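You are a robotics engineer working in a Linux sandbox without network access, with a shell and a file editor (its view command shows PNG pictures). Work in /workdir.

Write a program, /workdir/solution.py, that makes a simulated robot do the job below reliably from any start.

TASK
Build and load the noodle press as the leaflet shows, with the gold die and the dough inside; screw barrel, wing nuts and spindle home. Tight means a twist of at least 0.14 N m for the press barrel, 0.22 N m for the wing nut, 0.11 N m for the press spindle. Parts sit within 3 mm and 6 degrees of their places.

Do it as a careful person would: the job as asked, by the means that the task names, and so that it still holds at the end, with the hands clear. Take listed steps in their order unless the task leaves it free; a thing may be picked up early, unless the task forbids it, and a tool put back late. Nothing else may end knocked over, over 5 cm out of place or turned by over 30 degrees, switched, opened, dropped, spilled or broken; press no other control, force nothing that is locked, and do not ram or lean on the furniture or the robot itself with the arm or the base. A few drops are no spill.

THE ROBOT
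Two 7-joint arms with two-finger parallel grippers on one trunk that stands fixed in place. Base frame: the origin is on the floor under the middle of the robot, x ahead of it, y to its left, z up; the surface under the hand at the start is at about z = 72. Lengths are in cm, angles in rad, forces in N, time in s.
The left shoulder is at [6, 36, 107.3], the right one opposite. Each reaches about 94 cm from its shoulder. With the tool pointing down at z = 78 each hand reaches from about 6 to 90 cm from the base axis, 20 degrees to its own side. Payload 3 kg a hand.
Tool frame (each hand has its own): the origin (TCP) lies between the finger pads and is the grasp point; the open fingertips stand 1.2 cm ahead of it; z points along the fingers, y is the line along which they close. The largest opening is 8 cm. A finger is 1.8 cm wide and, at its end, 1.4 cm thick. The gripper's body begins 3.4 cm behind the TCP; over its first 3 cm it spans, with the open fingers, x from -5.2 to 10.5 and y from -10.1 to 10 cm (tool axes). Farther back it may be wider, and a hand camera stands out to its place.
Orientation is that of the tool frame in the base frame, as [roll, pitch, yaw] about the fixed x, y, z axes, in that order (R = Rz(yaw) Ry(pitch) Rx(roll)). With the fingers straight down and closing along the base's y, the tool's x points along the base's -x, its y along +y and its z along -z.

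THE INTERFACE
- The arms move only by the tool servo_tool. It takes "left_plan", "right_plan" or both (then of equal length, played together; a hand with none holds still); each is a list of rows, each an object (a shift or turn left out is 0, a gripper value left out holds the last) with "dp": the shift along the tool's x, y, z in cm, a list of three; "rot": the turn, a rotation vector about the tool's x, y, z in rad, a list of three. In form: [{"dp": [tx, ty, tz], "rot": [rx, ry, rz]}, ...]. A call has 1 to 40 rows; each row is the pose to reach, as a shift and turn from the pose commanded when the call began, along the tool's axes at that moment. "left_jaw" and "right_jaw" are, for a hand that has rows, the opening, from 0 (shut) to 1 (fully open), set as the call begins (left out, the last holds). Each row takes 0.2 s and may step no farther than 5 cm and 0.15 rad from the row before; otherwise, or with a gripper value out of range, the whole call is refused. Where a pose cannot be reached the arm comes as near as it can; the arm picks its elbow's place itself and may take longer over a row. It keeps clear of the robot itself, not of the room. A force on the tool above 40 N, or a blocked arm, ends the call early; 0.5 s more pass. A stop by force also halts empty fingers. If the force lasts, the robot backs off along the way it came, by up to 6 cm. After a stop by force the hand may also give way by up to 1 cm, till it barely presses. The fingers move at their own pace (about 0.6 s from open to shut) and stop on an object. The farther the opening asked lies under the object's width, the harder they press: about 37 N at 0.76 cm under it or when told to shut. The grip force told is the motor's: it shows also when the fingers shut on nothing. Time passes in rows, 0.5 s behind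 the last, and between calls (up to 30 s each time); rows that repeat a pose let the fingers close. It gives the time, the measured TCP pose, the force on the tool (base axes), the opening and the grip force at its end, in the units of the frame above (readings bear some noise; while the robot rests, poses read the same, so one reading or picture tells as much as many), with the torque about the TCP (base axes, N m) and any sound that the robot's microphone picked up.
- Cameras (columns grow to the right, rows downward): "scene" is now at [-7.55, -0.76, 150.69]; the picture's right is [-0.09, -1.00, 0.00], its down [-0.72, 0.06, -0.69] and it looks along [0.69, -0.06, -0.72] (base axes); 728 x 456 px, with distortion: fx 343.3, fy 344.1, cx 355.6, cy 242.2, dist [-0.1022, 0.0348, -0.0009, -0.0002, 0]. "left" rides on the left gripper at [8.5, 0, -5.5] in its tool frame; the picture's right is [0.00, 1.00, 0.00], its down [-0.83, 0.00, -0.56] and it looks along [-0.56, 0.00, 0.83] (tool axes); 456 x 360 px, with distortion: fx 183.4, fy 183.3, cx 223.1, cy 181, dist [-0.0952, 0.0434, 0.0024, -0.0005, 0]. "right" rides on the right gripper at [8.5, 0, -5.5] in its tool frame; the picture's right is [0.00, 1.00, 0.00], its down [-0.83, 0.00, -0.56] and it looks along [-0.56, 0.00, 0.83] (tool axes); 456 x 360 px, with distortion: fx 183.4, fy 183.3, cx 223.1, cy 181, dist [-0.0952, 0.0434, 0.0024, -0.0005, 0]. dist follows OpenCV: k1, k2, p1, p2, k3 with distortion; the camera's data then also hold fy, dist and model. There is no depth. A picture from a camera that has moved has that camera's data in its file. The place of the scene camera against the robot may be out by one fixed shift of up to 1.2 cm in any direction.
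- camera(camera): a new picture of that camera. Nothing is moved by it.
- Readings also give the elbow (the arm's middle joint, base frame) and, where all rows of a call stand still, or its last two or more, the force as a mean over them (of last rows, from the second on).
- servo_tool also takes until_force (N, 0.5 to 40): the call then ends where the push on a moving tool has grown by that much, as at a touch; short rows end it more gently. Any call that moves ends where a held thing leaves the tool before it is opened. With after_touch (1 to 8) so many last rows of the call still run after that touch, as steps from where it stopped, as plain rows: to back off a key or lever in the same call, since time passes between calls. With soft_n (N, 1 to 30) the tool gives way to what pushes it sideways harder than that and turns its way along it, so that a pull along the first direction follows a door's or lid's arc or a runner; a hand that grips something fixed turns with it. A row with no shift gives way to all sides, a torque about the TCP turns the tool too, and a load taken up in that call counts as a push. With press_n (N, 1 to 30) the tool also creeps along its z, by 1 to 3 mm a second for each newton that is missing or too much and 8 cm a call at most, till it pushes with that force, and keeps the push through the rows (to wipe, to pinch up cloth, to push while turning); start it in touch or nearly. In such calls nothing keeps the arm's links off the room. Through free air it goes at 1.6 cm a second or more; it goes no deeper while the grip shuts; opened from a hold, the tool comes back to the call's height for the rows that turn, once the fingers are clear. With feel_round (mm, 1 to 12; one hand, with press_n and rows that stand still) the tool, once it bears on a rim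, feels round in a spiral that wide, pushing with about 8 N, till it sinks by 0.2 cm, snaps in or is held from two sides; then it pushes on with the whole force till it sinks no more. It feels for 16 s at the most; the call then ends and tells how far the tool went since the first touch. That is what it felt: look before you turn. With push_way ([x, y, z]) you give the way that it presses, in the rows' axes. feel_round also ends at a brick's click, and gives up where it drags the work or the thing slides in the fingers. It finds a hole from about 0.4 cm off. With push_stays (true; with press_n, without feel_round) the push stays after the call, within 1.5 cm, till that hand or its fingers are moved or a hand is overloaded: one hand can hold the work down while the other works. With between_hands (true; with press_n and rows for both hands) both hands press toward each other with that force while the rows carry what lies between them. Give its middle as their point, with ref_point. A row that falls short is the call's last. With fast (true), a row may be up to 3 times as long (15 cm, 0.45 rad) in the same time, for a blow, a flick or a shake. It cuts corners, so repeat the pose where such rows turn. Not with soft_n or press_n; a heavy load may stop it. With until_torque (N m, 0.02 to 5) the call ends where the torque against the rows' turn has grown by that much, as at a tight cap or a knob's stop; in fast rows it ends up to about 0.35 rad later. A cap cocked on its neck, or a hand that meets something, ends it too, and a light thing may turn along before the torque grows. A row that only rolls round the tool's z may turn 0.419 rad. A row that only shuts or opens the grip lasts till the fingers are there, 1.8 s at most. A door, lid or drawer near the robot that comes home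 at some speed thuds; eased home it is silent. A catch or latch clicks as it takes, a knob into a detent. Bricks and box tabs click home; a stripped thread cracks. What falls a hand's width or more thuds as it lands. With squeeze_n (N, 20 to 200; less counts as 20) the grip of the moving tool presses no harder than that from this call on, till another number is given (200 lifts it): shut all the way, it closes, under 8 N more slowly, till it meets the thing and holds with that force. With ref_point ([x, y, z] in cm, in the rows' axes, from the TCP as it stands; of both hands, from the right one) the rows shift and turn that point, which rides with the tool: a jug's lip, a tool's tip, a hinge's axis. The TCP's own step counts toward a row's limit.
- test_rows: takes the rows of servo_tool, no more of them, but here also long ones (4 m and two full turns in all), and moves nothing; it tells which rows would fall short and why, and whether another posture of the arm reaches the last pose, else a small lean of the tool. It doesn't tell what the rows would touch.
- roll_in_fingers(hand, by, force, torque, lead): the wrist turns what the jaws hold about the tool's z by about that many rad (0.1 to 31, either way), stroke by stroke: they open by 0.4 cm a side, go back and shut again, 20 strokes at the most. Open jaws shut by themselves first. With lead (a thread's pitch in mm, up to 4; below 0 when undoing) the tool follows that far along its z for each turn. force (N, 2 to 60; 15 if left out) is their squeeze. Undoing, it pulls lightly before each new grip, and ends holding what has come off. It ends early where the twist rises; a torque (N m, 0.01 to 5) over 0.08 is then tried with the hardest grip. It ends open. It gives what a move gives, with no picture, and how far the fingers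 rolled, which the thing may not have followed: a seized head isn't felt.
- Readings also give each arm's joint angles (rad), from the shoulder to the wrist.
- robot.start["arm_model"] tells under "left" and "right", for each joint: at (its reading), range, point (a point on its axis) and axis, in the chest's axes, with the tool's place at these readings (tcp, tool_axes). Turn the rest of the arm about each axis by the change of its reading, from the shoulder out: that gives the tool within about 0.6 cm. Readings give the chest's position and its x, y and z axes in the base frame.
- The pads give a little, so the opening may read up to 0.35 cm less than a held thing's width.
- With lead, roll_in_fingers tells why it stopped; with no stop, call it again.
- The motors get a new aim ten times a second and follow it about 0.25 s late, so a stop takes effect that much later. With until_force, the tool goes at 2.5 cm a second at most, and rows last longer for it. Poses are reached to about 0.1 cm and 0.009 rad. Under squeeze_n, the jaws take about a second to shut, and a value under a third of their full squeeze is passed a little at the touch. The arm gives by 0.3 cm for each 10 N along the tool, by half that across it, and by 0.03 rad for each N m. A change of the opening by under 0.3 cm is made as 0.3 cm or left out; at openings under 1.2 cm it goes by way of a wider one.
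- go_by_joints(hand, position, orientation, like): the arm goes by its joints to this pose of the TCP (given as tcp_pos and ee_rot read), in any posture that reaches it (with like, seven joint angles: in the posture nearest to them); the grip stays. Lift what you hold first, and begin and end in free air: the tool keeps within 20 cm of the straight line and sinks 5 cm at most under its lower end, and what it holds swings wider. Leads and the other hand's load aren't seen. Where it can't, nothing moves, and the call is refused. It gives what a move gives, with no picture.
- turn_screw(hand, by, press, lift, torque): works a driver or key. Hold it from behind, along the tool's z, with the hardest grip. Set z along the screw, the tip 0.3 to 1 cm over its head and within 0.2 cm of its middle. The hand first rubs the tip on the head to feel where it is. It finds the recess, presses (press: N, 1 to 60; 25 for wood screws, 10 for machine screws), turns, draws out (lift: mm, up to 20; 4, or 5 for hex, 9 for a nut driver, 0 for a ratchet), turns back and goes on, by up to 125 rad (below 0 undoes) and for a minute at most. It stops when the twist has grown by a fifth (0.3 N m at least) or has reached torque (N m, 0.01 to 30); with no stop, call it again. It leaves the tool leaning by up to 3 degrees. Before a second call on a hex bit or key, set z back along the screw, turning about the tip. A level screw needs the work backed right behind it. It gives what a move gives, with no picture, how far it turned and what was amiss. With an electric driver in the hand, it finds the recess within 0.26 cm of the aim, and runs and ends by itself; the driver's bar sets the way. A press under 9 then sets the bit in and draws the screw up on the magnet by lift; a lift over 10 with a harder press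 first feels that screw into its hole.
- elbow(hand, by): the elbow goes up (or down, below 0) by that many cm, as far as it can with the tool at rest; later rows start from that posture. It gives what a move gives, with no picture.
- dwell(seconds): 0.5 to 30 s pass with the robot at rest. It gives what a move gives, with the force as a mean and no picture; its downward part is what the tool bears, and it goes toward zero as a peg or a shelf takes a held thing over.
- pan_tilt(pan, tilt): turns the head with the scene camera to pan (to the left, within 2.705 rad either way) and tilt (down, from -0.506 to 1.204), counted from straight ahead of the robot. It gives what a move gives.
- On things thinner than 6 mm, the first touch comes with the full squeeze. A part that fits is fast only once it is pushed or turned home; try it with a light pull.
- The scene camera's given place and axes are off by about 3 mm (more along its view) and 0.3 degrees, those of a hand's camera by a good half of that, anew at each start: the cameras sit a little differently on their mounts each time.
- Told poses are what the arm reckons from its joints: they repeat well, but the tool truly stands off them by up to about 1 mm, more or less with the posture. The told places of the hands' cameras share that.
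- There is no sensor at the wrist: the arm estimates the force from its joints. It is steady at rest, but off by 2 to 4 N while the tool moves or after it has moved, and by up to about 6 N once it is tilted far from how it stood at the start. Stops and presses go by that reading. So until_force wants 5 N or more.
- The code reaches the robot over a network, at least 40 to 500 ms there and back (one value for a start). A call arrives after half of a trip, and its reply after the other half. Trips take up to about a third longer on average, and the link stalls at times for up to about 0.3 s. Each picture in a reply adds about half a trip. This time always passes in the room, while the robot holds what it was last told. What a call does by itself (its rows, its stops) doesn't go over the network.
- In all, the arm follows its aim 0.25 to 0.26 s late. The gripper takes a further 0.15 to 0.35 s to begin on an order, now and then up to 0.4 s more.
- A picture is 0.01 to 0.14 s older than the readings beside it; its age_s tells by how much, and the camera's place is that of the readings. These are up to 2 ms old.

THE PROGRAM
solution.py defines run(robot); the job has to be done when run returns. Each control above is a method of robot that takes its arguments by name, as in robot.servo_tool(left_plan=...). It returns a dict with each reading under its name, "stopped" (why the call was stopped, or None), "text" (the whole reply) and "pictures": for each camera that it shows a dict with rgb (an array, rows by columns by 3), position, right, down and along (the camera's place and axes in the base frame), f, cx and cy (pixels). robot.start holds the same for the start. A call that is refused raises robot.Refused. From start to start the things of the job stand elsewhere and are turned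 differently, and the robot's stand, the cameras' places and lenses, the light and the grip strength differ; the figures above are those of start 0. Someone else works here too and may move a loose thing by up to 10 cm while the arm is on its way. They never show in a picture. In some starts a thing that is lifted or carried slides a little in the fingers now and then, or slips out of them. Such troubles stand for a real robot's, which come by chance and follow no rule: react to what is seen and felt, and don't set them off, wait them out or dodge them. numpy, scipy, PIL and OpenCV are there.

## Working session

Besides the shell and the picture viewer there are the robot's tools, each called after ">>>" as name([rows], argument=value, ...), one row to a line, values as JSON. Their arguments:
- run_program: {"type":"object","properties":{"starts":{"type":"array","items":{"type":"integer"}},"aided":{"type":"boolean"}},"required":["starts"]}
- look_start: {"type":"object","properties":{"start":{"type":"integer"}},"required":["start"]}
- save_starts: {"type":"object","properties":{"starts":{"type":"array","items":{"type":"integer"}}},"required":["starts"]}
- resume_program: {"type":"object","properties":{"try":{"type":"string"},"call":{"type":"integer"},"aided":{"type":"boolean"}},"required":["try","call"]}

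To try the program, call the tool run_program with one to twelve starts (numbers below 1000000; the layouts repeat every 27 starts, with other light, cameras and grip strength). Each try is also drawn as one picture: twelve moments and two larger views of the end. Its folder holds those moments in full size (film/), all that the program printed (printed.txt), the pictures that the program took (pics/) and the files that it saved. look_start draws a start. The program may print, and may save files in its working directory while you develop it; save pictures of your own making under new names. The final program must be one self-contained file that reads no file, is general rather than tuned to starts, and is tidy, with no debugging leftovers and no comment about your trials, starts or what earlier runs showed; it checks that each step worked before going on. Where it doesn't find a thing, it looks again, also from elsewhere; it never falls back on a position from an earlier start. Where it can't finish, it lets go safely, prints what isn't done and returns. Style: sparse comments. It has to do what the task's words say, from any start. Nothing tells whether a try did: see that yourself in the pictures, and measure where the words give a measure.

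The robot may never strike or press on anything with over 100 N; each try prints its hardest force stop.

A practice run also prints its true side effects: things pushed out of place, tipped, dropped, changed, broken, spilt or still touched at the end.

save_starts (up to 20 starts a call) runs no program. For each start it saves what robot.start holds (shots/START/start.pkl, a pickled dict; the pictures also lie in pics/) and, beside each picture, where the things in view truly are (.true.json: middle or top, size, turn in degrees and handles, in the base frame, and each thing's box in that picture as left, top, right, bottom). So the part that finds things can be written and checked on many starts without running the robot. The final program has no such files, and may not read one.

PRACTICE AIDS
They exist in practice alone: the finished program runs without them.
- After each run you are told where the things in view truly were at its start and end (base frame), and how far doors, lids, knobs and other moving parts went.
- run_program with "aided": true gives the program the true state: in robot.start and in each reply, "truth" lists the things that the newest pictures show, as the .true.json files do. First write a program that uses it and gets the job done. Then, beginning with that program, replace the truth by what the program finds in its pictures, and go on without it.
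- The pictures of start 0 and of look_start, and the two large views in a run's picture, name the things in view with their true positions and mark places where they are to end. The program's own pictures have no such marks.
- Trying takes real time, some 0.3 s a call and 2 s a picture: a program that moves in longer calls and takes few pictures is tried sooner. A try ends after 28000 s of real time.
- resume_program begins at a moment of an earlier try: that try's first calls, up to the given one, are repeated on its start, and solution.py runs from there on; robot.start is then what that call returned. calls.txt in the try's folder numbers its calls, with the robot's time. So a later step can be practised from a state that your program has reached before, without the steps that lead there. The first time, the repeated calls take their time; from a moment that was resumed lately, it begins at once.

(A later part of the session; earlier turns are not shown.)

```bash
cd /workdir && wc -l src/*.py && cat src/10_geometry.py src/20_shapes.py src/30_body.py
```

```text
   91 src/10_geometry.py
  146 src/20_shapes.py
   53 src/30_body.py
  367 src/40_planning.py
  192 src/50_view.py
  191 src/55_find.py
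  221 src/60_hand.py
  208 src/70_cell.py
  312 src/75_handling.py
  238 src/80_steps.py
 2019 total
"""Builds and loads the noodle press. Lengths in cm, angles in rad, poses as 4 x 4 matrices in the base frame."""
import itertools
from collections import namedtuple
from functools import cached_property

import cv2
import numpy as np
from scipy.spatial.transform import Rotation

X, Y, Z = np.eye(3)
DOWN = np.diag([-1.0, 1.0, -1.0])
TABLE = 72.0


class Trouble(Exception):
    """A step did not work this time."""


# ---------------------------------------------------------------- geometry

def turn(vector):
    vector = np.asarray(vector, float)
    return Rotation.from_rotvec(vector.reshape(-1, 3)).as_matrix().reshape(vector.shape[:-1] + (3, 3))


def rotvec(R):
    return Rotation.from_matrix(R[..., :3, :3]).as_rotvec()


def pose(p=(0, 0, 0), R=np.eye(3)):
    p, R = np.asarray(p, float), np.asarray(R, float)
    T = np.zeros(np.broadcast_shapes(p.shape[:-1], R.shape[:-2]) + (4, 4))
    T[..., :3, :3], T[..., :3, 3], T[..., 3, 3] = R, p, 1
    return T


def inv(T):
    return np.linalg.inv(T)


def carry(T, points):
    return points @ np.swapaxes(T[..., :3, :3], -1, -2) + T[..., None, :3, 3]


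def shifted(T, by):
    return pose(T[..., :3, 3] + by, T[..., :3, :3])


def spin(angle):
    return pose(R=turn(np.multiply.outer(angle, Z)))


def dot(a, b):
    return np.sum(a * b, -1)


def norm(v):
    return np.linalg.norm(v, axis=-1)


def unit(v):
    return v / np.maximum(norm(v), 1e-9)[..., None]


def across(v, axis):
    return v - dot(v, axis)[..., None] * axis


def level(angle):
    return np.stack([np.cos(angle), np.sin(angle), np.zeros_like(angle, float)], -1)


def wrap(angle, period=2 * np.pi):
    return (angle + period / 2) % period - period / 2


def swing(a, b):
    """Rotation vector of the shortest turn from direction a to direction b."""
    axis = np.cross(a, b)
    axis = np.where(norm(axis)[..., None] > 1e-6, axis, np.cross(a, [0.6, 0.8, 0]))
    return unit(axis) * np.arccos(np.clip(dot(a, b), -1, 1))[..., None]


def heading(T):
    return np.arctan2(T[..., 1, 0], T[..., 0, 0])


def tool(p, yaw, lean=(0, 0, 0)):
    return pose(p, turn(lean) @ turn(np.multiply.outer(yaw, Z)) @ DOWN)


# ---------------------------------------------------------------- shapes of the kit

class Solid:
    """A convex prism along its frame's z; a round one may taper."""

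    def __init__(self, outline, z0, z1, frame=pose(), taper=1.0, is_round=False):
        outline = np.asarray(outline, float)
        low = np.c_[outline * taper, np.full(len(outline), z0)]
        high = np.c_[outline, np.full(len(outline), z1)]
        sides = unit(np.cross(np.roll(high, -1, 0) - high, high - low))
        edges = []
        for i in range(len(outline)):
            j = (i + 1) % len(outline)
            edges += [(high[i], high[j], sides[i], Z, True), (low[i], low[j], sides[i], -Z, True),
                      (low[j], high[j], sides[i], sides[j], not is_round)]
        self.edges = [(*carry(frame, np.array(e[:2])), frame[:3, :3] @ e[2], frame[:3, :3] @ e[3], e[4]) for e in edges]
        self.normals = np.vstack([sides, Z, -Z]) @ frame[:3, :3].T
        self.offsets = dot(self.normals, carry(frame, np.vstack([high, high[0], low[0]])))
        self.corners = carry(frame, np.vstack([low, high]))
        lo, hi = high.min(0) - [0, 0, z1 - z0], high.max(0)
        self.to_local, self.half, self.is_round = inv(frame @ pose((lo + hi) / 2)), (hi - lo) / 2, is_round

    def inside(self, count):
        middle = self.corners.mean(0)
        rim = (self.corners + np.multiply.outer([0, 0.25, 0.5, 0.75], np.roll(self.corners, 1, 0) - self.corners)).reshape(-1, 3)
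        return middle + 0.7 * (rim[::1 + len(rim) // count] - middle)

    def distance(self, points):
        q = np.abs(carry(self.to_local, points))
        q = np.c_[np.hypot(q[:, 0], q[:, 1]), q[:, 2]] - self.half[1:] if self.is_round else q - self.half
        return norm(np.maximum(q, 0)) + np.minimum(q.max(1), 0)

    def hides(self, points, eye, grown):
        gap = points @ self.normals.T - self.offsets - grown
        rate = (eye - points) @ self.normals.T
        t = -gap / np.where(np.abs(rate) < 1e-9, 1e-9, rate)
        return np.where(rate < -1e-9, t, 0).max(1).clip(0) < np.where(rate < -1e-9, 1, t).min(1)


def ring(r, n=24):
    return r * level(np.arange(n) * 2 * np.pi / n)[:, :2]


def disc(r, z0, z1, x=0.0, r0=None):
    return Solid(ring(r * 1.005), z0, z1, pose([x, 0, 0]), (r0 or r) / r, True)


def slab(sx, sy, z0, z1, x=0.0, y=0.0):
    return Solid(np.array([[1, 1], [-1, 1], [-1, -1], [1, -1]]) * [sx / 2, sy / 2], z0, z1, pose([x, y, 0]))


def mouth(r, z, x=0.0, facing=1):
    """The edge of a hole in a flat face."""
    points = np.c_[ring(r * 1.015, 12) + [x, 0], np.full(12, z)]
    return [(a, b, facing * Z, facing * Z, True) for a, b in zip(points, np.roll(points, -1, 0))]


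class Shape:
    def __init__(self, solids, mouths=(), spacing=0.4, tinted=1):
        self.solids = solids
        rows = []
        for a, b, n1, n2, sharp in sum([s.edges for s in solids] + list(mouths), []):
            count = max(1, round(norm(b - a) / spacing))
            for k in range(count):
                rows.append([*(a + (b - a) * (k + 0.5) / count), *unit(b - a), *n1, *n2, sharp, norm(b - a) / count])
        rows = np.array(rows)
        self.points, self.tangents, self.faces1, self.faces2 = (rows[:, i:i + 3] for i in (0, 3, 6, 9))
        self.sharp, self.lengths = rows[:, 12] > 0, rows[:, 13]
        self.corners = np.vstack([s.corners for s in solids])
        self.radius = norm(self.corners).max()
        self.core = np.vstack([solid.inside(33 // tinted) for solid in solids[:tinted]])
        chosen, gap = [], np.full(len(rows), 9.0)
        while gap.max() > 1.0:
            chosen.append(self.points[gap.argmax()])
            gap = np.minimum(gap, norm(self.points - chosen[-1]))
        self.hull = np.array(chosen)


def wing(side):
    outline = np.array([(0.7, 0.2), (1.1, 0.3), (1.9, 1.1), (1.9, 2.1), (1.2, 2.1), (0.7, 1.2)]) - [0, 1.05]
    return Solid(outline, -0.17, 0.17, spin(np.pi * (side < 0)) @ pose(R=turn(X * np.pi / 2)))


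def holes(r, z0, z1, xs=(0,)):
    return [mouth(r, z, x, facing) for x in xs for z, facing in ((z0, -1), (z1, 1))]


POST = 7.0
SHAPES = {
    'board': Shape([slab(63.9, 29.9, -0.6, 0)], spacing=2),
    'rails': Shape([slab(0.96, 15.9, 0, 1.2, x) for x in (-4.5, 4.5)], spacing=1),
    'block': Shape([slab(5, 5, 0, 2.75)], [mouth(0.69, 2.75)]),
    'leaflet': Shape([slab(44, 19.3, 0, 0.5, y=9.3),
                      Solid([(22, 30), (-22, 30), (-22, 0), (22, 0)], -0.3, 0.4, pose(R=turn(X * 1.1)))], spacing=3),
    'stand': Shape([slab(19.92, 10.92, 0, 1.2), disc(2.9, 1.1, 1.2)]
                   + [disc(r, z0, z1, x) for x in (-POST, POST)
                      for r, z0, z1 in ((0.93, 1.2, 6.55), (0.64, 6.55, 15.55), (0.36, 15.55, 18.25))], spacing=0.6),
    'cup': Shape([disc(2.86, -1.85, 1.75, r0=2.5)], [mouth(2.58, 1.75)]),
    'bridge': Shape([slab(17.56, 5.78, -0.8, 0.15), disc(2.16, 0.15, 0.75)],
                    [mouth(1.85, 0.75), *holes(0.71, -0.8, 0.15, (-POST, POST))], spacing=0.6),
    'die': Shape([disc(1.76, -0.5, 0.42)]),
    'ribbon die': Shape([disc(1.76, -0.5, 0.42)]),
    'barrel': Shape([disc(2.65, -2.9, -1.65), disc(2.04, -1.65, 2.87)], [mouth(1.77, 2.87), mouth(2.2, -2.9, facing=-1)], tinted=2),
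    'dough': Shape([disc(1.43, -1.55, 1.4)]),
    'piston': Shape([disc(1.6, -1.45, -0.5), disc(0.87, -0.5, 1.38)]),
    'yoke': Shape([slab(17.54, 2.97, -0.6, 0.55)], holes(0.46, -0.6, 0.55, (-POST, POST)) + holes(0.63, -0.6, 0.55), spacing=0.6),
    'nut': Shape([disc(0.8, -1.05, 0.06), wing(1), wing(-1)], holes(0.4, -1.05, 0.06), spacing=0.3, tinted=3),
    'spindle': Shape([Solid(ring(2.24, 6)[:, ::-1] * [-1, 1], 1.58, 3.1), disc(0.52, -3.1, 1.58)]),
    'elbow room': Shape([disc(6, -2, 2)], spacing=3),
    'pads': Shape([slab(1.73, 0.92, -0.47, 1.04, y=y) for y in (-4.46, 4.46)], spacing=0.2),
    'finger': Shape([slab(1.8, 1.45, -0.5, 1.1, y=0.68),
                     Solid([(1.4, 0.1), (0.9, -0.4), (2.1, -3.5), (3.7, -3.5), (3.0, -1.5)], -0.95, 0.95, pose(R=np.array([Y, Z, X]).T))]),
}


class Thing:
    def __init__(self, kind, T):
        self.kind, self.shape, self.T = kind, SHAPES[kind], T
        self.tried_grasps = []

    @property
    def p(self):
        return self.T[:3, 3]

    @property
    def up(self):
        """The vertical in the thing's own axes."""
        return self.T[2, :3]


def clearance(balls, things):
    """The least gap between each set of balls (x, y, z, r) and the things."""
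    flat = balls.reshape(-1, 4)
    gaps = np.full(len(flat), 3.0)
    for thing in things:
        corners = carry(thing.T, thing.shape.corners)
        near = np.flatnonzero(flat[:, 2] - flat[:, 3] < corners[:, 2].max() + 3)
        outside = np.maximum(corners.min(0) - flat[near, :3], flat[near, :3] - corners.max(0)).max(1)
        near = near[outside < flat[near, 3] + 3]
        if len(near):
            local = carry(inv(thing.T), flat[near, :3])
            for solid in thing.shape.solids:
                gaps[near] = np.minimum(gaps[near], solid.distance(local) - flat[near, 3])
    return gaps.reshape(balls.shape[:-1]).min(-1)


# ---------------------------------------------------------------- the arm's reach and bulk

SIDES = {'right': 1, 'left': -1}
UPPER_ARM, FOREARM, WRIST_OFFSET, WRIST_BACK = 32.66, 39.28, 8.8, 20.7
ROLL_RANGE = (-3.45, 1.9)
TIP = 1.25
PALM = np.array([(0, y, z, r) for y in np.linspace(-8.3, 8.3, 9) for z, r in ((-5.3, 2.0), (-8.0, 2.3))]
                + [(x, y, -4.3, 0.9) for x in (-1, 1) for y in (-9.2, 9.2)]
                + [(-3.7, 0, -6, 2), (9.4, 0, -6.2, 1.9), (3.5, 0, -8.8, 1), (5.3, 0, -8, 1), (7.1, 0, -7.2, 1)]
                + [(0, 0, z, 4.6) for z in (-13, -16.5, -20.5, -25)] + [(0, y, -12.7, 2.6) for y in (-6.5, 6.5)])
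FINGER = np.array([(x, y, z, 0.45) for x in (-0.45, 0.45) for y in (0.45, 0.95) for z in (0.8, 0.0)]
                  + [(0, 1.1, -1.2, 0.95), (0, 1.6, -2.5, 1.05)])
TIPS = np.array([(x, y, TIP, 0) for x in (-0.9, 0.9) for y in (0, 1.4)])


def paired(balls, opening):
    """Both fingers' balls at each opening."""
    one = balls + np.multiply.outer(np.asarray(opening) / 2, [0, 1, 0, 0])[..., None, :]
    return np.concatenate([one, one * [1, -1, 1, 1]], -2)


def placed(T, balls):
    centres = carry(T, balls[..., :3])
    return np.concatenate([centres, np.broadcast_to(balls[..., 3:], centres.shape[:-1] + (1,))], -1)


def posture(hand, T):
    """For tool poses: the reach to spare, the last joint's angle and the balls of wrist and forearm."""
    side = SIDES[hand]
    shoulder = np.array([6, -36 * side, 107.3])
    x, z = T[..., :3, 0], T[..., :3, 2]
    joint = T[..., :3, 3] - WRIST_BACK * z
    back = unit(across(shoulder - joint, z))
    for settled in (False, True):
        wrist = joint + WRIST_OFFSET * back
        span, line = norm(wrist - shoulder), unit(wrist - shoulder)
        bend = np.arccos(np.clip((span ** 2 + FOREARM ** 2 - UPPER_ARM ** 2) / (2 * span * FOREARM), -1, 1)) + 0.21
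        forearm = np.cos(bend)[..., None] * line - np.sin(bend)[..., None] * unit(across(Z, line))
        if not settled:
            back = -unit(across(forearm + line, z))
    in_plane = np.hypot(dot(line, back), dot(line, z))
    pitch = np.arctan2(-dot(line, back), dot(line, z)) - np.arccos(np.clip(np.cos(bend) / in_plane, -1, 1))
    roll = wrap(side * np.arctan2(dot(np.cross(back, x), z), dot(back, x)) + 0.785) - 0.785
    spare = np.minimum.reduce([UPPER_ARM + FOREARM - 0.15 - span, 10 * (pitch + 0.45),
                               10 * (roll - ROLL_RANGE[0]), 10 * (ROLL_RANGE[1] - roll)])
    inner = side * np.cross(z, back)
    links = [(wrist - b * back + i * inner - f * forearm, r) for b, i, f, r in (
        (4.4, 0, 0, 5.0), (0, 0, 0, 5.4), (0, 4, 0, 5.6), (0, 8, 0, 5.2), (0, 8.5, 6, 3.6), (0, 8.5, 11, 3.4),
        (0, 6, 17, 4.4), (0, 0, 23, 6.2), (0, 0, 31, 6.2))]
    balls = np.stack([np.concatenate([c, np.full(c.shape[:-1] + (1,), r)], -1) for c, r in links], -2)
    return spare, roll, balls
```

```bash
cd /workdir && cat src/40_planning.py
```

```text
# ---------------------------------------------------------------- choosing grasps and resting places

FIXED = ('board', 'rails', 'block', 'leaflet', 'stand')
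ROUND = ('cup', 'die', 'barrel', 'dough', 'piston', 'spindle')
BARS = ('bridge', 'yoke')
FLOORS = ('board', 'stand')
STAND_LEEWAY = 4.3
STAND_CREEP = 0.13  # how far the stand may turn along when the barrel is tightened
SEAT_HEIGHT = {'cup': 2.8, 'bridge': 7.4, 'die': 8.1, 'barrel': 10.5, 'dough': 10.2, 'piston': 13.3, 'yoke': 16.2,
               'nut': 17.85, 'spindle': 18.0}

# axis: the part's axis along which the fingers close (None: across a round part); rise: the TCP above the anchor
Hold = namedtuple('Hold', 'axis anchor rise width opening use cost pinch', defaults=('', 0, False))
STANDING_HOLDS = {
    'cup': [Hold(None, (0, 0, 0), 1.0, 5.5, 7.4, 'seat')],
    'bridge': [Hold(Y, (x, 0, 0), 0.6, 5.8, 7.6, '', abs(x)) for x in (0, -2.5, 2.5, -4.5, 4.5)]
    + [Hold(Y, (0, y, 0), 0.65, 1.75, 2.5, 'seat', 0, True) for y in (-2.03, 2.03)],
    'die': [Hold(None, (0, 0, 0), 1.05, 3.6, 5.2, 'seat')],
    'barrel': [Hold(None, (0, 0, 0), 2.3, 4.0, 6.0, 'seat'), Hold(None, (0, 0, 0), 2.8, 5.3, 7.0, '', 9)],
    'dough': [Hold(None, (0, 0, 0), 0.8, 2.78, 4.6, 'seat')],
    'piston': [Hold(None, (0, 0, 0), 1.5, 1.68, 3.6, 'seat'), Hold(None, (0, 0, 0), 0.0, 3.2, 4.8, '', 4)],
    'yoke': [Hold(Y, (x, 0, 0), 0.8, 3.0, 4.6, 'seat' if abs(x) < 3 else '', abs(x)) for x in (0, -2.5, 2.5, -5, 5, -7, 7)],
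    'nut': [Hold(X, (0, 0, 0), 0.85, 3.8, 5.2, 'seat')],
    'spindle': [Hold(None, (0, 0, 2.35), 0.45, 4.2, 6.2, 'seat')],
}
LYING_HOLDS = {
    'cup': [Hold(None, (0, 0, 0.6), 0.2, 5.3, 7.4, 'tip up')],
    'bridge': [Hold(Z, (x, 0, -0.3), 2.0, 1.0, 3.0) for x in (-3.5, 3.5)],
    'die': [Hold(None, (0, 0, 0.3), 0.2, 3.6, 5.2, 'tip up')],
    'barrel': [Hold(None, (0, 0, 1.2), 0.2, 4.0, 6.2, 'tip up')],
    'dough': [Hold(None, (0, 0, 0.4), 0.1, 2.78, 4.6, 'tip up')],
    'piston': [Hold(None, (0, 0, 1.0), 0.1, 1.68, 3.8, 'tip up'), Hold(None, (0, 0, -0.7), 0.2, 3.2, 4.8, '', 2)],
    'yoke': [Hold(Z, (0, 0, 0), 1.0, 1.2, 3.2)],
    'nut': [Hold(Z, (0, 0, -0.25), 0.0, 1.56, 4.0), Hold(X, (0, 0, 0.75), 0.0, 3.7, 5.2, 'tip up', 3)],
    'spindle': [Hold(None, (0, 0, 2.45), 0.1, 4.2, 6.2, 'tip up', 1), Hold(None, (0, 0, 0.3), 0.4, 1.0, 3.4),
                Hold(Z, (0, 0, 2.35), 1.95, 1.6, 3.8, '', 6)],
}
Grasp = namedtuple('Grasp', 'hand T hold opening in_hand cost')
Move = namedtuple('Move', 'grasp place cost')


def standing(part):
    return abs(part.up[2]) > 0.7


def floor_height(points, world):
    """The height of the table, board or stand base under each point."""
    height = np.full(points.shape[:-1], TABLE)
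    for thing in world:
        if thing.kind in FLOORS:
            plate = thing.shape.solids[0]
            local = carry(plate.to_local @ inv(thing.T), points)
            top = carry(thing.T, plate.corners)[:, 2].max()
            height = np.where((np.abs(local[..., :2]) < plate.half[:2] + 0.1).all(-1), np.maximum(height, top), height)
    return height


def tip_room(T, openings, world):
    tips = np.concatenate([placed(T, paired(TIPS, o))[..., :3] for o in openings], -2)
    return (tips[..., 2] - floor_height(tips, world)).min(-1)


def bulk(hand, T):
    spare, _, arm = posture(hand, T)
    return spare, np.concatenate([placed(T, PALM), arm], -2)


def room(balls, world):
    """Clearance from the things and the table."""
    return np.minimum(clearance(balls, world), (balls[..., 2] - balls[..., 3]).min(-1) - TABLE)


def strain(hand, T, opening, world):
    """How awkward each tool pose is; infinite where it is out of reach or touches something."""
    cost = np.full(len(T), np.inf)
    spare, balls = bulk(hand, T)
    ok = np.flatnonzero(spare > 0)
    if len(ok):
        gap = room(balls[ok], world)
        fingers = placed(T[ok], paired(FINGER, np.broadcast_to(opening, len(T))[ok]))
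        play = clearance(fingers, [t for t in world if t.kind != 'board'])
        cost[ok] = np.where((gap < 0.3) | (play < 0.05), np.inf,
                            5 * (1.5 - gap).clip(0) + 25 * (0.8 - gap).clip(0) + 12 * (0.6 - play).clip(0)
                            + 2 * (2 - spare[ok]).clip(0))
    return cost


def grasp_poses(part, hold, pitches, turn_step, twists=(0,), backs=(0,)):
    """Tool poses for one hold, with the twist of the fingers against the part, the pitch and the shortfall."""
    axis = part.T[:3, 2]
    upward = axis * np.sign(axis[2]) if standing(part) else Z
    if hold.axis is None and standing(part):
        closings, twists = unit(across(level(np.arange(0, 2 * np.pi - 0.01, turn_step)), upward)), (0,)
    else:
        along = np.cross(Z, axis) if hold.axis is None else part.T[:3, :3] @ hold.axis
        closings = np.outer([1, -1], unit(across(along, upward)))
    index, twist, pitch, back = (a.ravel() for a in np.meshgrid(range(len(closings)), twists, pitches, backs))
    y = np.einsum('nij,nj->ni', turn(np.outer(twist, Z)), closings[index])
    z = np.einsum('nij,nj->ni', turn(y * pitch[:, None]), -unit(across(Z, y)))
    p = carry(part.T, np.array([hold.anchor], float)) + hold.rise * upward - back[:, None] * unit(across(z, Z))
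    return pose(p, np.stack([np.cross(y, z), y, z], -1)), twist, pitch, back


def grasps(part, world, hands, use=None, fine=False, most=40):
    """The workable grasps of a part, best first. With use, only those for seating it or for tipping it up."""
    found = []
    for hold in (STANDING_HOLDS if standing(part) else LYING_HOLDS)[part.kind]:
        if hold.use != use and (use or hold.pinch):
            continue
        pitches = np.radians([0] if use == 'seat' else [-51, -47, -43, 43, 47, 51] if use else
                             np.arange(-50, 51, 2.5 if fine else 12.5))
        twists = np.radians(np.arange(-45, 46, 3)) if fine and part.kind in ('nut', 'spindle') else (0,)
        T, twist, pitch, back = grasp_poses(part, hold, pitches, np.radians(3 if fine else 15), twists,
                                            (0, 0.5) if fine else (0,))
        opening = np.minimum(hold.opening + 1.5 * np.abs(twist), 8)
        lift = (0.08 - tip_room(T, (opening, hold.width), world)).clip(0)
        T[:, 2, 3] += lift
        anchor = carry(part.T, np.array([hold.anchor], float))[0]
        lowest_tip = placed(T, paired(TIPS, hold.width))[..., 2].min(-1)
        too_high = (lowest_tip - anchor[2] - max(0, hold.rise - 1.1) + 0.3).clip(0)
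        base = hold.cost + 4 * np.abs(pitch) * (not use) + 14 * np.abs(twist) + 8 * back + 3 * lift + 15 * too_high
        base += 0 if hold.axis is None or standing(part) else 40 * max(0, abs(part.up @ hold.axis) - 0.35)
        for tried in part.tried_grasps:
            base += 7 * (np.abs(T[:, :3, 1] @ tried[:3, 1]) > 0.93) * (T[:, :3, 2] @ tried[:3, 2] > 0.95) * (
                norm(T[:, :3, 3] - tried[:3, 3]) < 1.5)
        keep = np.flatnonzero((too_high < 0.55) & ((use != 'tip up') | (T[:, :3, 2] @ part.T[:3, 2] < 0)))
        for hand in hands:
            cost = base[keep] + strain(hand, T[keep], opening[keep], world)
            order = np.argsort(cost)[:min(most, np.isfinite(cost).sum())]
            if not len(order):
                continue
            way = shifted(T[keep[order], None], np.outer([0, 1.2, 2.5, 5], Z))
            wide = np.repeat(opening[keep[order], None], 4, 1)
            free = np.isfinite(strain(hand, way.reshape(-1, 4, 4), wide.ravel(), world)).reshape(-1, 4)
            free &= clearance(placed(way, PALM), [part]) > 0.1
            free &= hold.pinch | (clearance(placed(way, paired(FINGER, wide)), [part]) > -0.1)
            for i in order[free.all(1)]:
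                k = keep[i]
                gripped = pose(anchor) @ spin(twist[k]) @ pose(-anchor) @ part.T
                found.append(Grasp(hand, T[k], hold, opening[k], inv(T[k]) @ gripped, cost[i]))
    return sorted(found, key=lambda g: g.cost)


def any_grasps(part, world):
    found = grasps(part, world, SIDES)
    if not found or found[0].cost > 12:
        found = sorted(found + grasps(part, world, SIDES, fine=True), key=lambda g: g.cost)
    return found


def seats(kind, stand, stud=0.0):
    """The poses in which a part sits right on the stand."""
    turns = np.array([0, np.pi]) if kind in BARS else np.arange(48) * np.pi / 24
    return stand.T @ pose([stud, 0, SEAT_HEIGHT[kind]]) @ spin(turns)


def finished_press(stand):
    return [Thing(kind, seats(kind, stand)[0]) for kind in ('cup', 'bridge', 'barrel', 'yoke')]


def seat_strain(hand, in_hand, width, targets, world):
    """How awkward it is to bring the held part down to each target, as far as the fingers go."""
    T = targets @ inv(in_hand)
    things = [t for t in world if t.kind not in ('cup', 'die', 'barrel', 'dough', 'piston') or norm(t.p - targets[0, :3, 3]) > 8]
    rise = np.clip(95 - T[0, 2, 3], 1, 9)
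    return np.max([strain(hand, shifted(T, h * Z), width + 0.8, things) for h in (0.7, rise / 2, rise)], 0)


def seating_hands(kind, targets, world):
    """The hands that can best seat this kind of part."""
    sample = Thing(kind, targets[0])
    costs = dict.fromkeys(SIDES, np.inf)
    for hold, hand in itertools.product([h for h in STANDING_HOLDS[kind] if h.use == 'seat'], SIDES):
        for T in grasp_poses(sample, hold, [0], np.pi)[0]:
            costs[hand] = min(costs[hand], seat_strain(hand, inv(T) @ sample.T, hold.width, targets, world).min())
    if not np.isfinite(min(costs.values())):
        raise Trouble(f'no hand reaches the place of the {kind}')
    return [hand for hand in SIDES if costs[hand] < min(costs.values()) + 3]


def resting_poses(part, world, upright):
    """Where the part could be put down, and a cost for each pose."""
    headings = spin(np.arange(24) * np.pi / 12)
    R = part.T[:3, :3]
    if upright:
        R = turn(swing(R[:, 2], Z)) @ R
        headings = headings @ spin(-heading(R))
    elif part.kind == 'nut' and part.up[2] < -0.35:
        R = turn(swing(R[:, 1] * np.sign(R[2, 1]), Z)) @ R
    if part.kind == 'spindle' and upright:
        block = next(t for t in world if t.kind == 'block')
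        return shifted(headings @ pose(R=R), block.p + 4.0 * Z), np.zeros(24)
    board = next(t for t in world if t.kind == 'board')
    others = [t for t in world if t is not board]
    grid = np.array([(x, y, 0) for x in np.arange(-29, 29.1, 1.45) for y in np.arange(-12.5, 7, 1.3)])
    spots = carry(board.T, grid) - (part.shape.corners @ R.T)[:, 2].min() * Z
    spots = spots[clearance(np.c_[spots, np.full(len(spots), 2.0)][:, None], others) > 0]
    poses = shifted(headings @ pose(R=R), spots[:, None])
    hull = part.shape.hull[::2]
    outline = carry(poses[:, :1] if part.kind in ROUND and upright else poses, hull[(hull @ R.T)[:, 2] < 1.5])
    edge = (board.shape.solids[0].half[:2] - np.abs(carry(inv(board.T), outline))[..., :2]).min((-1, -2))
    gap = clearance(np.concatenate([outline, np.full(outline.shape[:-1] + (1,), 0.4)], -1), others)
    overhang = 3.5 if part.kind in BARS else -0.8
    cost = np.where((gap < 0.4) | (edge < -overhang), np.inf, 3 * (2.4 - gap).clip(0) + 2 * (1.5 - edge).clip(0))
    cost = np.broadcast_to(cost + 0.08 * norm(spots - part.p)[:, None], poses.shape[:2])
    return poses[np.isfinite(cost)], cost[np.isfinite(cost)]


def following_grasps(kind, T, use, world):
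    """The grasps for this use on a part resting at T, in the part's frame, with their openings."""
    sample, found = Thing(kind, T), []
    for hold in (STANDING_HOLDS if standing(sample) else LYING_HOLDS)[kind]:
        if hold.use == use and hold.anchor[0] == 0:
            G = grasp_poses(sample, hold, np.radians([-47, 47] if use == 'tip up' else [0]), np.pi / 2)[0]
            G[:, 2, 3] += (0.08 - tip_room(G, (hold.width,), [t for t in world if t.kind == 'board'])).clip(0)
            found += [(inv(T) @ g, hold.opening) for g in G if use == 'seat' or g[:3, 2] @ T[:3, 2] < 0 < g[2, 0]]
    return found


def place_strain(grasp, poses, world, slants):
    """Tool poses that put the held part down, if need be slanted toward how it was taken, and how awkward each is."""
    cost, best = np.full(len(poses), np.inf), poses.copy()
    level_poses, centre = poses @ inv(grasp.in_hand), poses[:, :3, 3]
    lean = swing(level_poses[:, :3, 2], -Z)
    for slant in slants:
        T = pose(centre + 0.7 * slant * Z, turn(unit(lean) * slant)) @ pose(-centre) @ level_poses
        drop = (0.03 - tip_room(T, (grasp.opening, grasp.hold.width), world)).clip(0)
        T[:, 2, 3] += drop
        here = strain(grasp.hand, T, grasp.opening, world) + 16 * slant + np.where(drop > 0.7, np.inf, 10 * drop)
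        best[here < cost], cost = T[here < cost], np.minimum(cost, here)
        if np.min(cost) < 2:
            break
    return best, cost + 3 * norm(lean)


def plan_move(part, world, options, upright, follow=None, future=()):
    """The best way to put the part down elsewhere. follow: the hands and the use of the grasp that is to come next."""
    later = [*world, *future]
    poses, base = resting_poses(part, later, upright) if options else ([], None)
    if not len(poses):
        return None
    nexts = list(itertools.product(follow[0], following_grasps(part.kind, poses[0], follow[1], world))) if follow else []
    if nexts:
        near = np.any([posture(hand, poses @ G)[0] > 0.5 for hand, (G, _) in nexts], 0)
        poses, base = poses[near], base[near]
    slants = (0, 0.13, 0.26) if upright and part.kind != 'spindle' else (0,)
    best, tried, after = None, [], np.full(len(poses), np.nan if nexts else 0.0)
    for grasp in options:
        if not len(poses) or len(tried) >= 10 or best and (grasp.cost > best.cost - 4 or len(tried) >= 4):
            break
        if any(g.hand == grasp.hand and g.hold is grasp.hold and g.T[2, :3] @ grasp.T[2, :3] > 0.995
               and (part.kind in ROUND and standing(part) or g.T[:3, 1] @ grasp.T[:3, 1] > 0.9) for g in tried):
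            continue
        tried.append(grasp)
        spare, roll, _ = posture(grasp.hand, poses @ inv(grasp.in_hand))
        cost = grasp.cost + base + 0.8 * np.abs(roll - posture(grasp.hand, grasp.T)[1])
        order = np.flatnonzero(spare > -1)[np.argsort(cost[spare > -1])][:1500]
        for batch in np.split(order, range(150, len(order), 300)):
            if not len(batch) or best and cost[batch[0]] > best.cost - 4:
                break
            new = batch[np.isnan(after[batch])]
            if len(new):
                after[new] = np.min([strain(hand, poses[new] @ G, opening, later) for hand, (G, opening) in nexts], 0)
            batch = batch[np.isfinite(after[batch])]
            if len(batch):
                T, total = place_strain(grasp, poses[batch], world, slants)
                total += cost[batch] + after[batch]
                if total.min() < (best.cost if best else np.inf):
                    best = Move(grasp, T[total.argmin()], total.min())
    return best


def plan_step(part, world, hands, targets, future=(), leeway=0):
    """The next thing to do with a part: a grasp to seat it (no place), or a move that brings that nearer."""
    if part.up[2] > 0.997 - 0.0003 * leeway and targets is not None:
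        for grasp in grasps(part, world, hands, 'seat')[:12]:
            if grasp.cost < 22 + leeway and np.isfinite(seat_strain(grasp.hand, grasp.in_hand, grasp.hold.width, targets, world)).any():
                return Move(grasp, None, grasp.cost)
    if part.up[2] < -0.7 or part.kind in BARS and not standing(part):
        return None
    if part.kind == 'spindle':
        hands = ['right' if next(t for t in world if t.kind == 'block').p[1] < 0 else 'left']
    if standing(part):
        upright, use = True, 'seat'
    else:
        move = plan_move(part, world, grasps(part, world, SIDES, 'tip up'), True, (hands, 'seat'), future)
        if move and move.cost < 30 + leeway:
            return move
        upright, use = False, 'tip up'
    options = any_grasps(part, world)
    return (plan_move(part, world, options, upright, (hands, use), future)
            or plan_move(part, world, options, upright, (list(SIDES), use), future))


def stand_strain(stand):
    """How hard it is for the right hand to work over the stand's middle, and for either hand over its studs."""
    def spare(hand, x, z):
        return posture(hand, tool(carry(stand.T @ spin(np.array([0, -STAND_CREEP])), np.array([[x, 0, z]]))[:, 0], 0.0))[0]

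    studs = min(np.max([spare(hand, x, 21) for hand in SIDES], 0).min() for x in (-POST, POST))
    return 25 * max(0, 1.0 - spare('right', 0, 23.5)[0]) + 25 * max(0, 0.45 - studs)


def displacement(T, home):
    """How far the stand is from its home, as a share of what is allowed."""
    turned = wrap(heading(T) - heading(home), np.pi) - STAND_CREEP / 2
    return max(norm((T - home)[:3, 3]) / STAND_LEEWAY, abs(turned) / 0.33)


def plan_shift(stand, home, world, part=None):
    """Plans to lift the stand by one post and slide it, so that it is in reach and the part can be grasped."""
    others = [t for t in world if t is not stand]
    options = grasps(part, [t for t in others if t is not part], SIDES, fine=True, most=700) if part else []
    balls = np.array([bulk(g.hand, g.T)[1] for g in options[:1500]])
    base = np.array([g.cost for g in options[:1500]])
    points = np.vstack([carry(t.T, t.shape.hull) for t in others if t.kind != 'board'])

    def gap_around(T):
        return clearance(np.c_[points, np.zeros(len(points))], [Thing('stand', T)])

    def slide(post, pivot, step):
        return pose(post + step, turn(swing(unit(post - pivot), unit(post + step - pivot)))) @ pose(-post)

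    def worth(T):
        moved = Thing('stand', T)
        cost = stand_strain(moved) + (displacement(T, home) > 1) * (6 if part else 30)
        if part:
            gap = clearance(balls, [moved]) if len(balls) else np.zeros(0)
            cost += np.min(base + 5 * (1.5 - gap).clip(0) + 25 * (0.9 - gap).clip(0) + 30 * (gap < 0.4), initial=99)
        return cost

    best, least, least_gap = None, worth(stand.T) - 3, min(0.6, gap_around(stand.T) - 0.1)
    for end in (-1, 1):
        post, pivot = carry(stand.T, np.array([[end * POST, 0, 15.2], [-end * 10, 0, 15.2]]))
        T = tool(post, np.arange(24) * np.pi / 12)
        grips = [(strain(hand, T, 3.2, others) + np.abs(posture(hand, T)[1] + 0.8) * 0.3, hand) for hand in SIDES]
        costs, hand = min(grips, key=lambda g: g[0].min())
        for dx, dy in itertools.product((0, -2, -4, -6), np.arange(-9, 9.1, 1.0)) if np.isfinite(costs.min()) else ():
            grip, (halfway, motion) = T[costs.argmin()], (slide(post, pivot, share * np.array([dx, dy, 0])) for share in (0.5, 1))
            if posture(hand, motion @ grip)[0] < 0.3 or min(gap_around(m @ stand.T) for m in (halfway, motion)) < least_gap:
                continue
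            cost = worth(motion @ stand.T) + 0.4 * abs(dy) + 1.2 * abs(dx)
            if cost < least:
                best, least = Move(Grasp(hand, grip, None, 3.2, inv(grip) @ stand.T, 0), motion @ grip, cost), cost
    return best



def plan_drag(bar, world):
    """Plans to draw a bar nearer with a fingertip in one of its end holes. Returns the hand and where it starts and ends."""
    best, least = None, np.inf
    yaw, slope, side = (a.ravel() for a in np.meshgrid(np.arange(24) * np.pi / 12, np.arange(0.4, 0.9, 0.1), (-0.3, 0, 0.3)))
    for hand, end, veer in itertools.product(SIDES, (-POST, POST), np.arange(-0.9, 1, 0.15)):
        hole = carry(bar.T, np.array([[end, 0, 0.55]]))[0]
        inward = np.arctan2(-36 * SIDES[hand] - hole[1], 6 - hole[0])
        start = tool(hole, yaw, np.cross(Z, level(inward + side)) * slope[:, None])
        tips = placed(start, paired(TIPS, 0.0))[..., :3]
        heights = np.sort(tips[..., 2], 1)
        start[:, :3, 3] += hole - tips[np.arange(len(tips)), tips[..., 2].argmin(1)]
        steps = np.outer([0, 2, 4, 6.5], level(inward + veer))
        cost = sum(strain(hand, shifted(start, step), 0.0, world) for step in (*steps, 4 * Z))
        cost += 10 * (0.7 - heights[:, 1] + heights[:, 0]).clip(0) + 3 * abs(veer) + 3 * slope
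        cost += 20 * (0.3 - clearance(np.c_[hole + steps, np.full(4, 1.9)], [t for t in world if t.kind != 'board'])).clip(0)
        if cost.min() < least:
            best, least = (hand, start[cost.argmin()], shifted(start[cost.argmin()], steps[-1])), cost.min()
    return best
```

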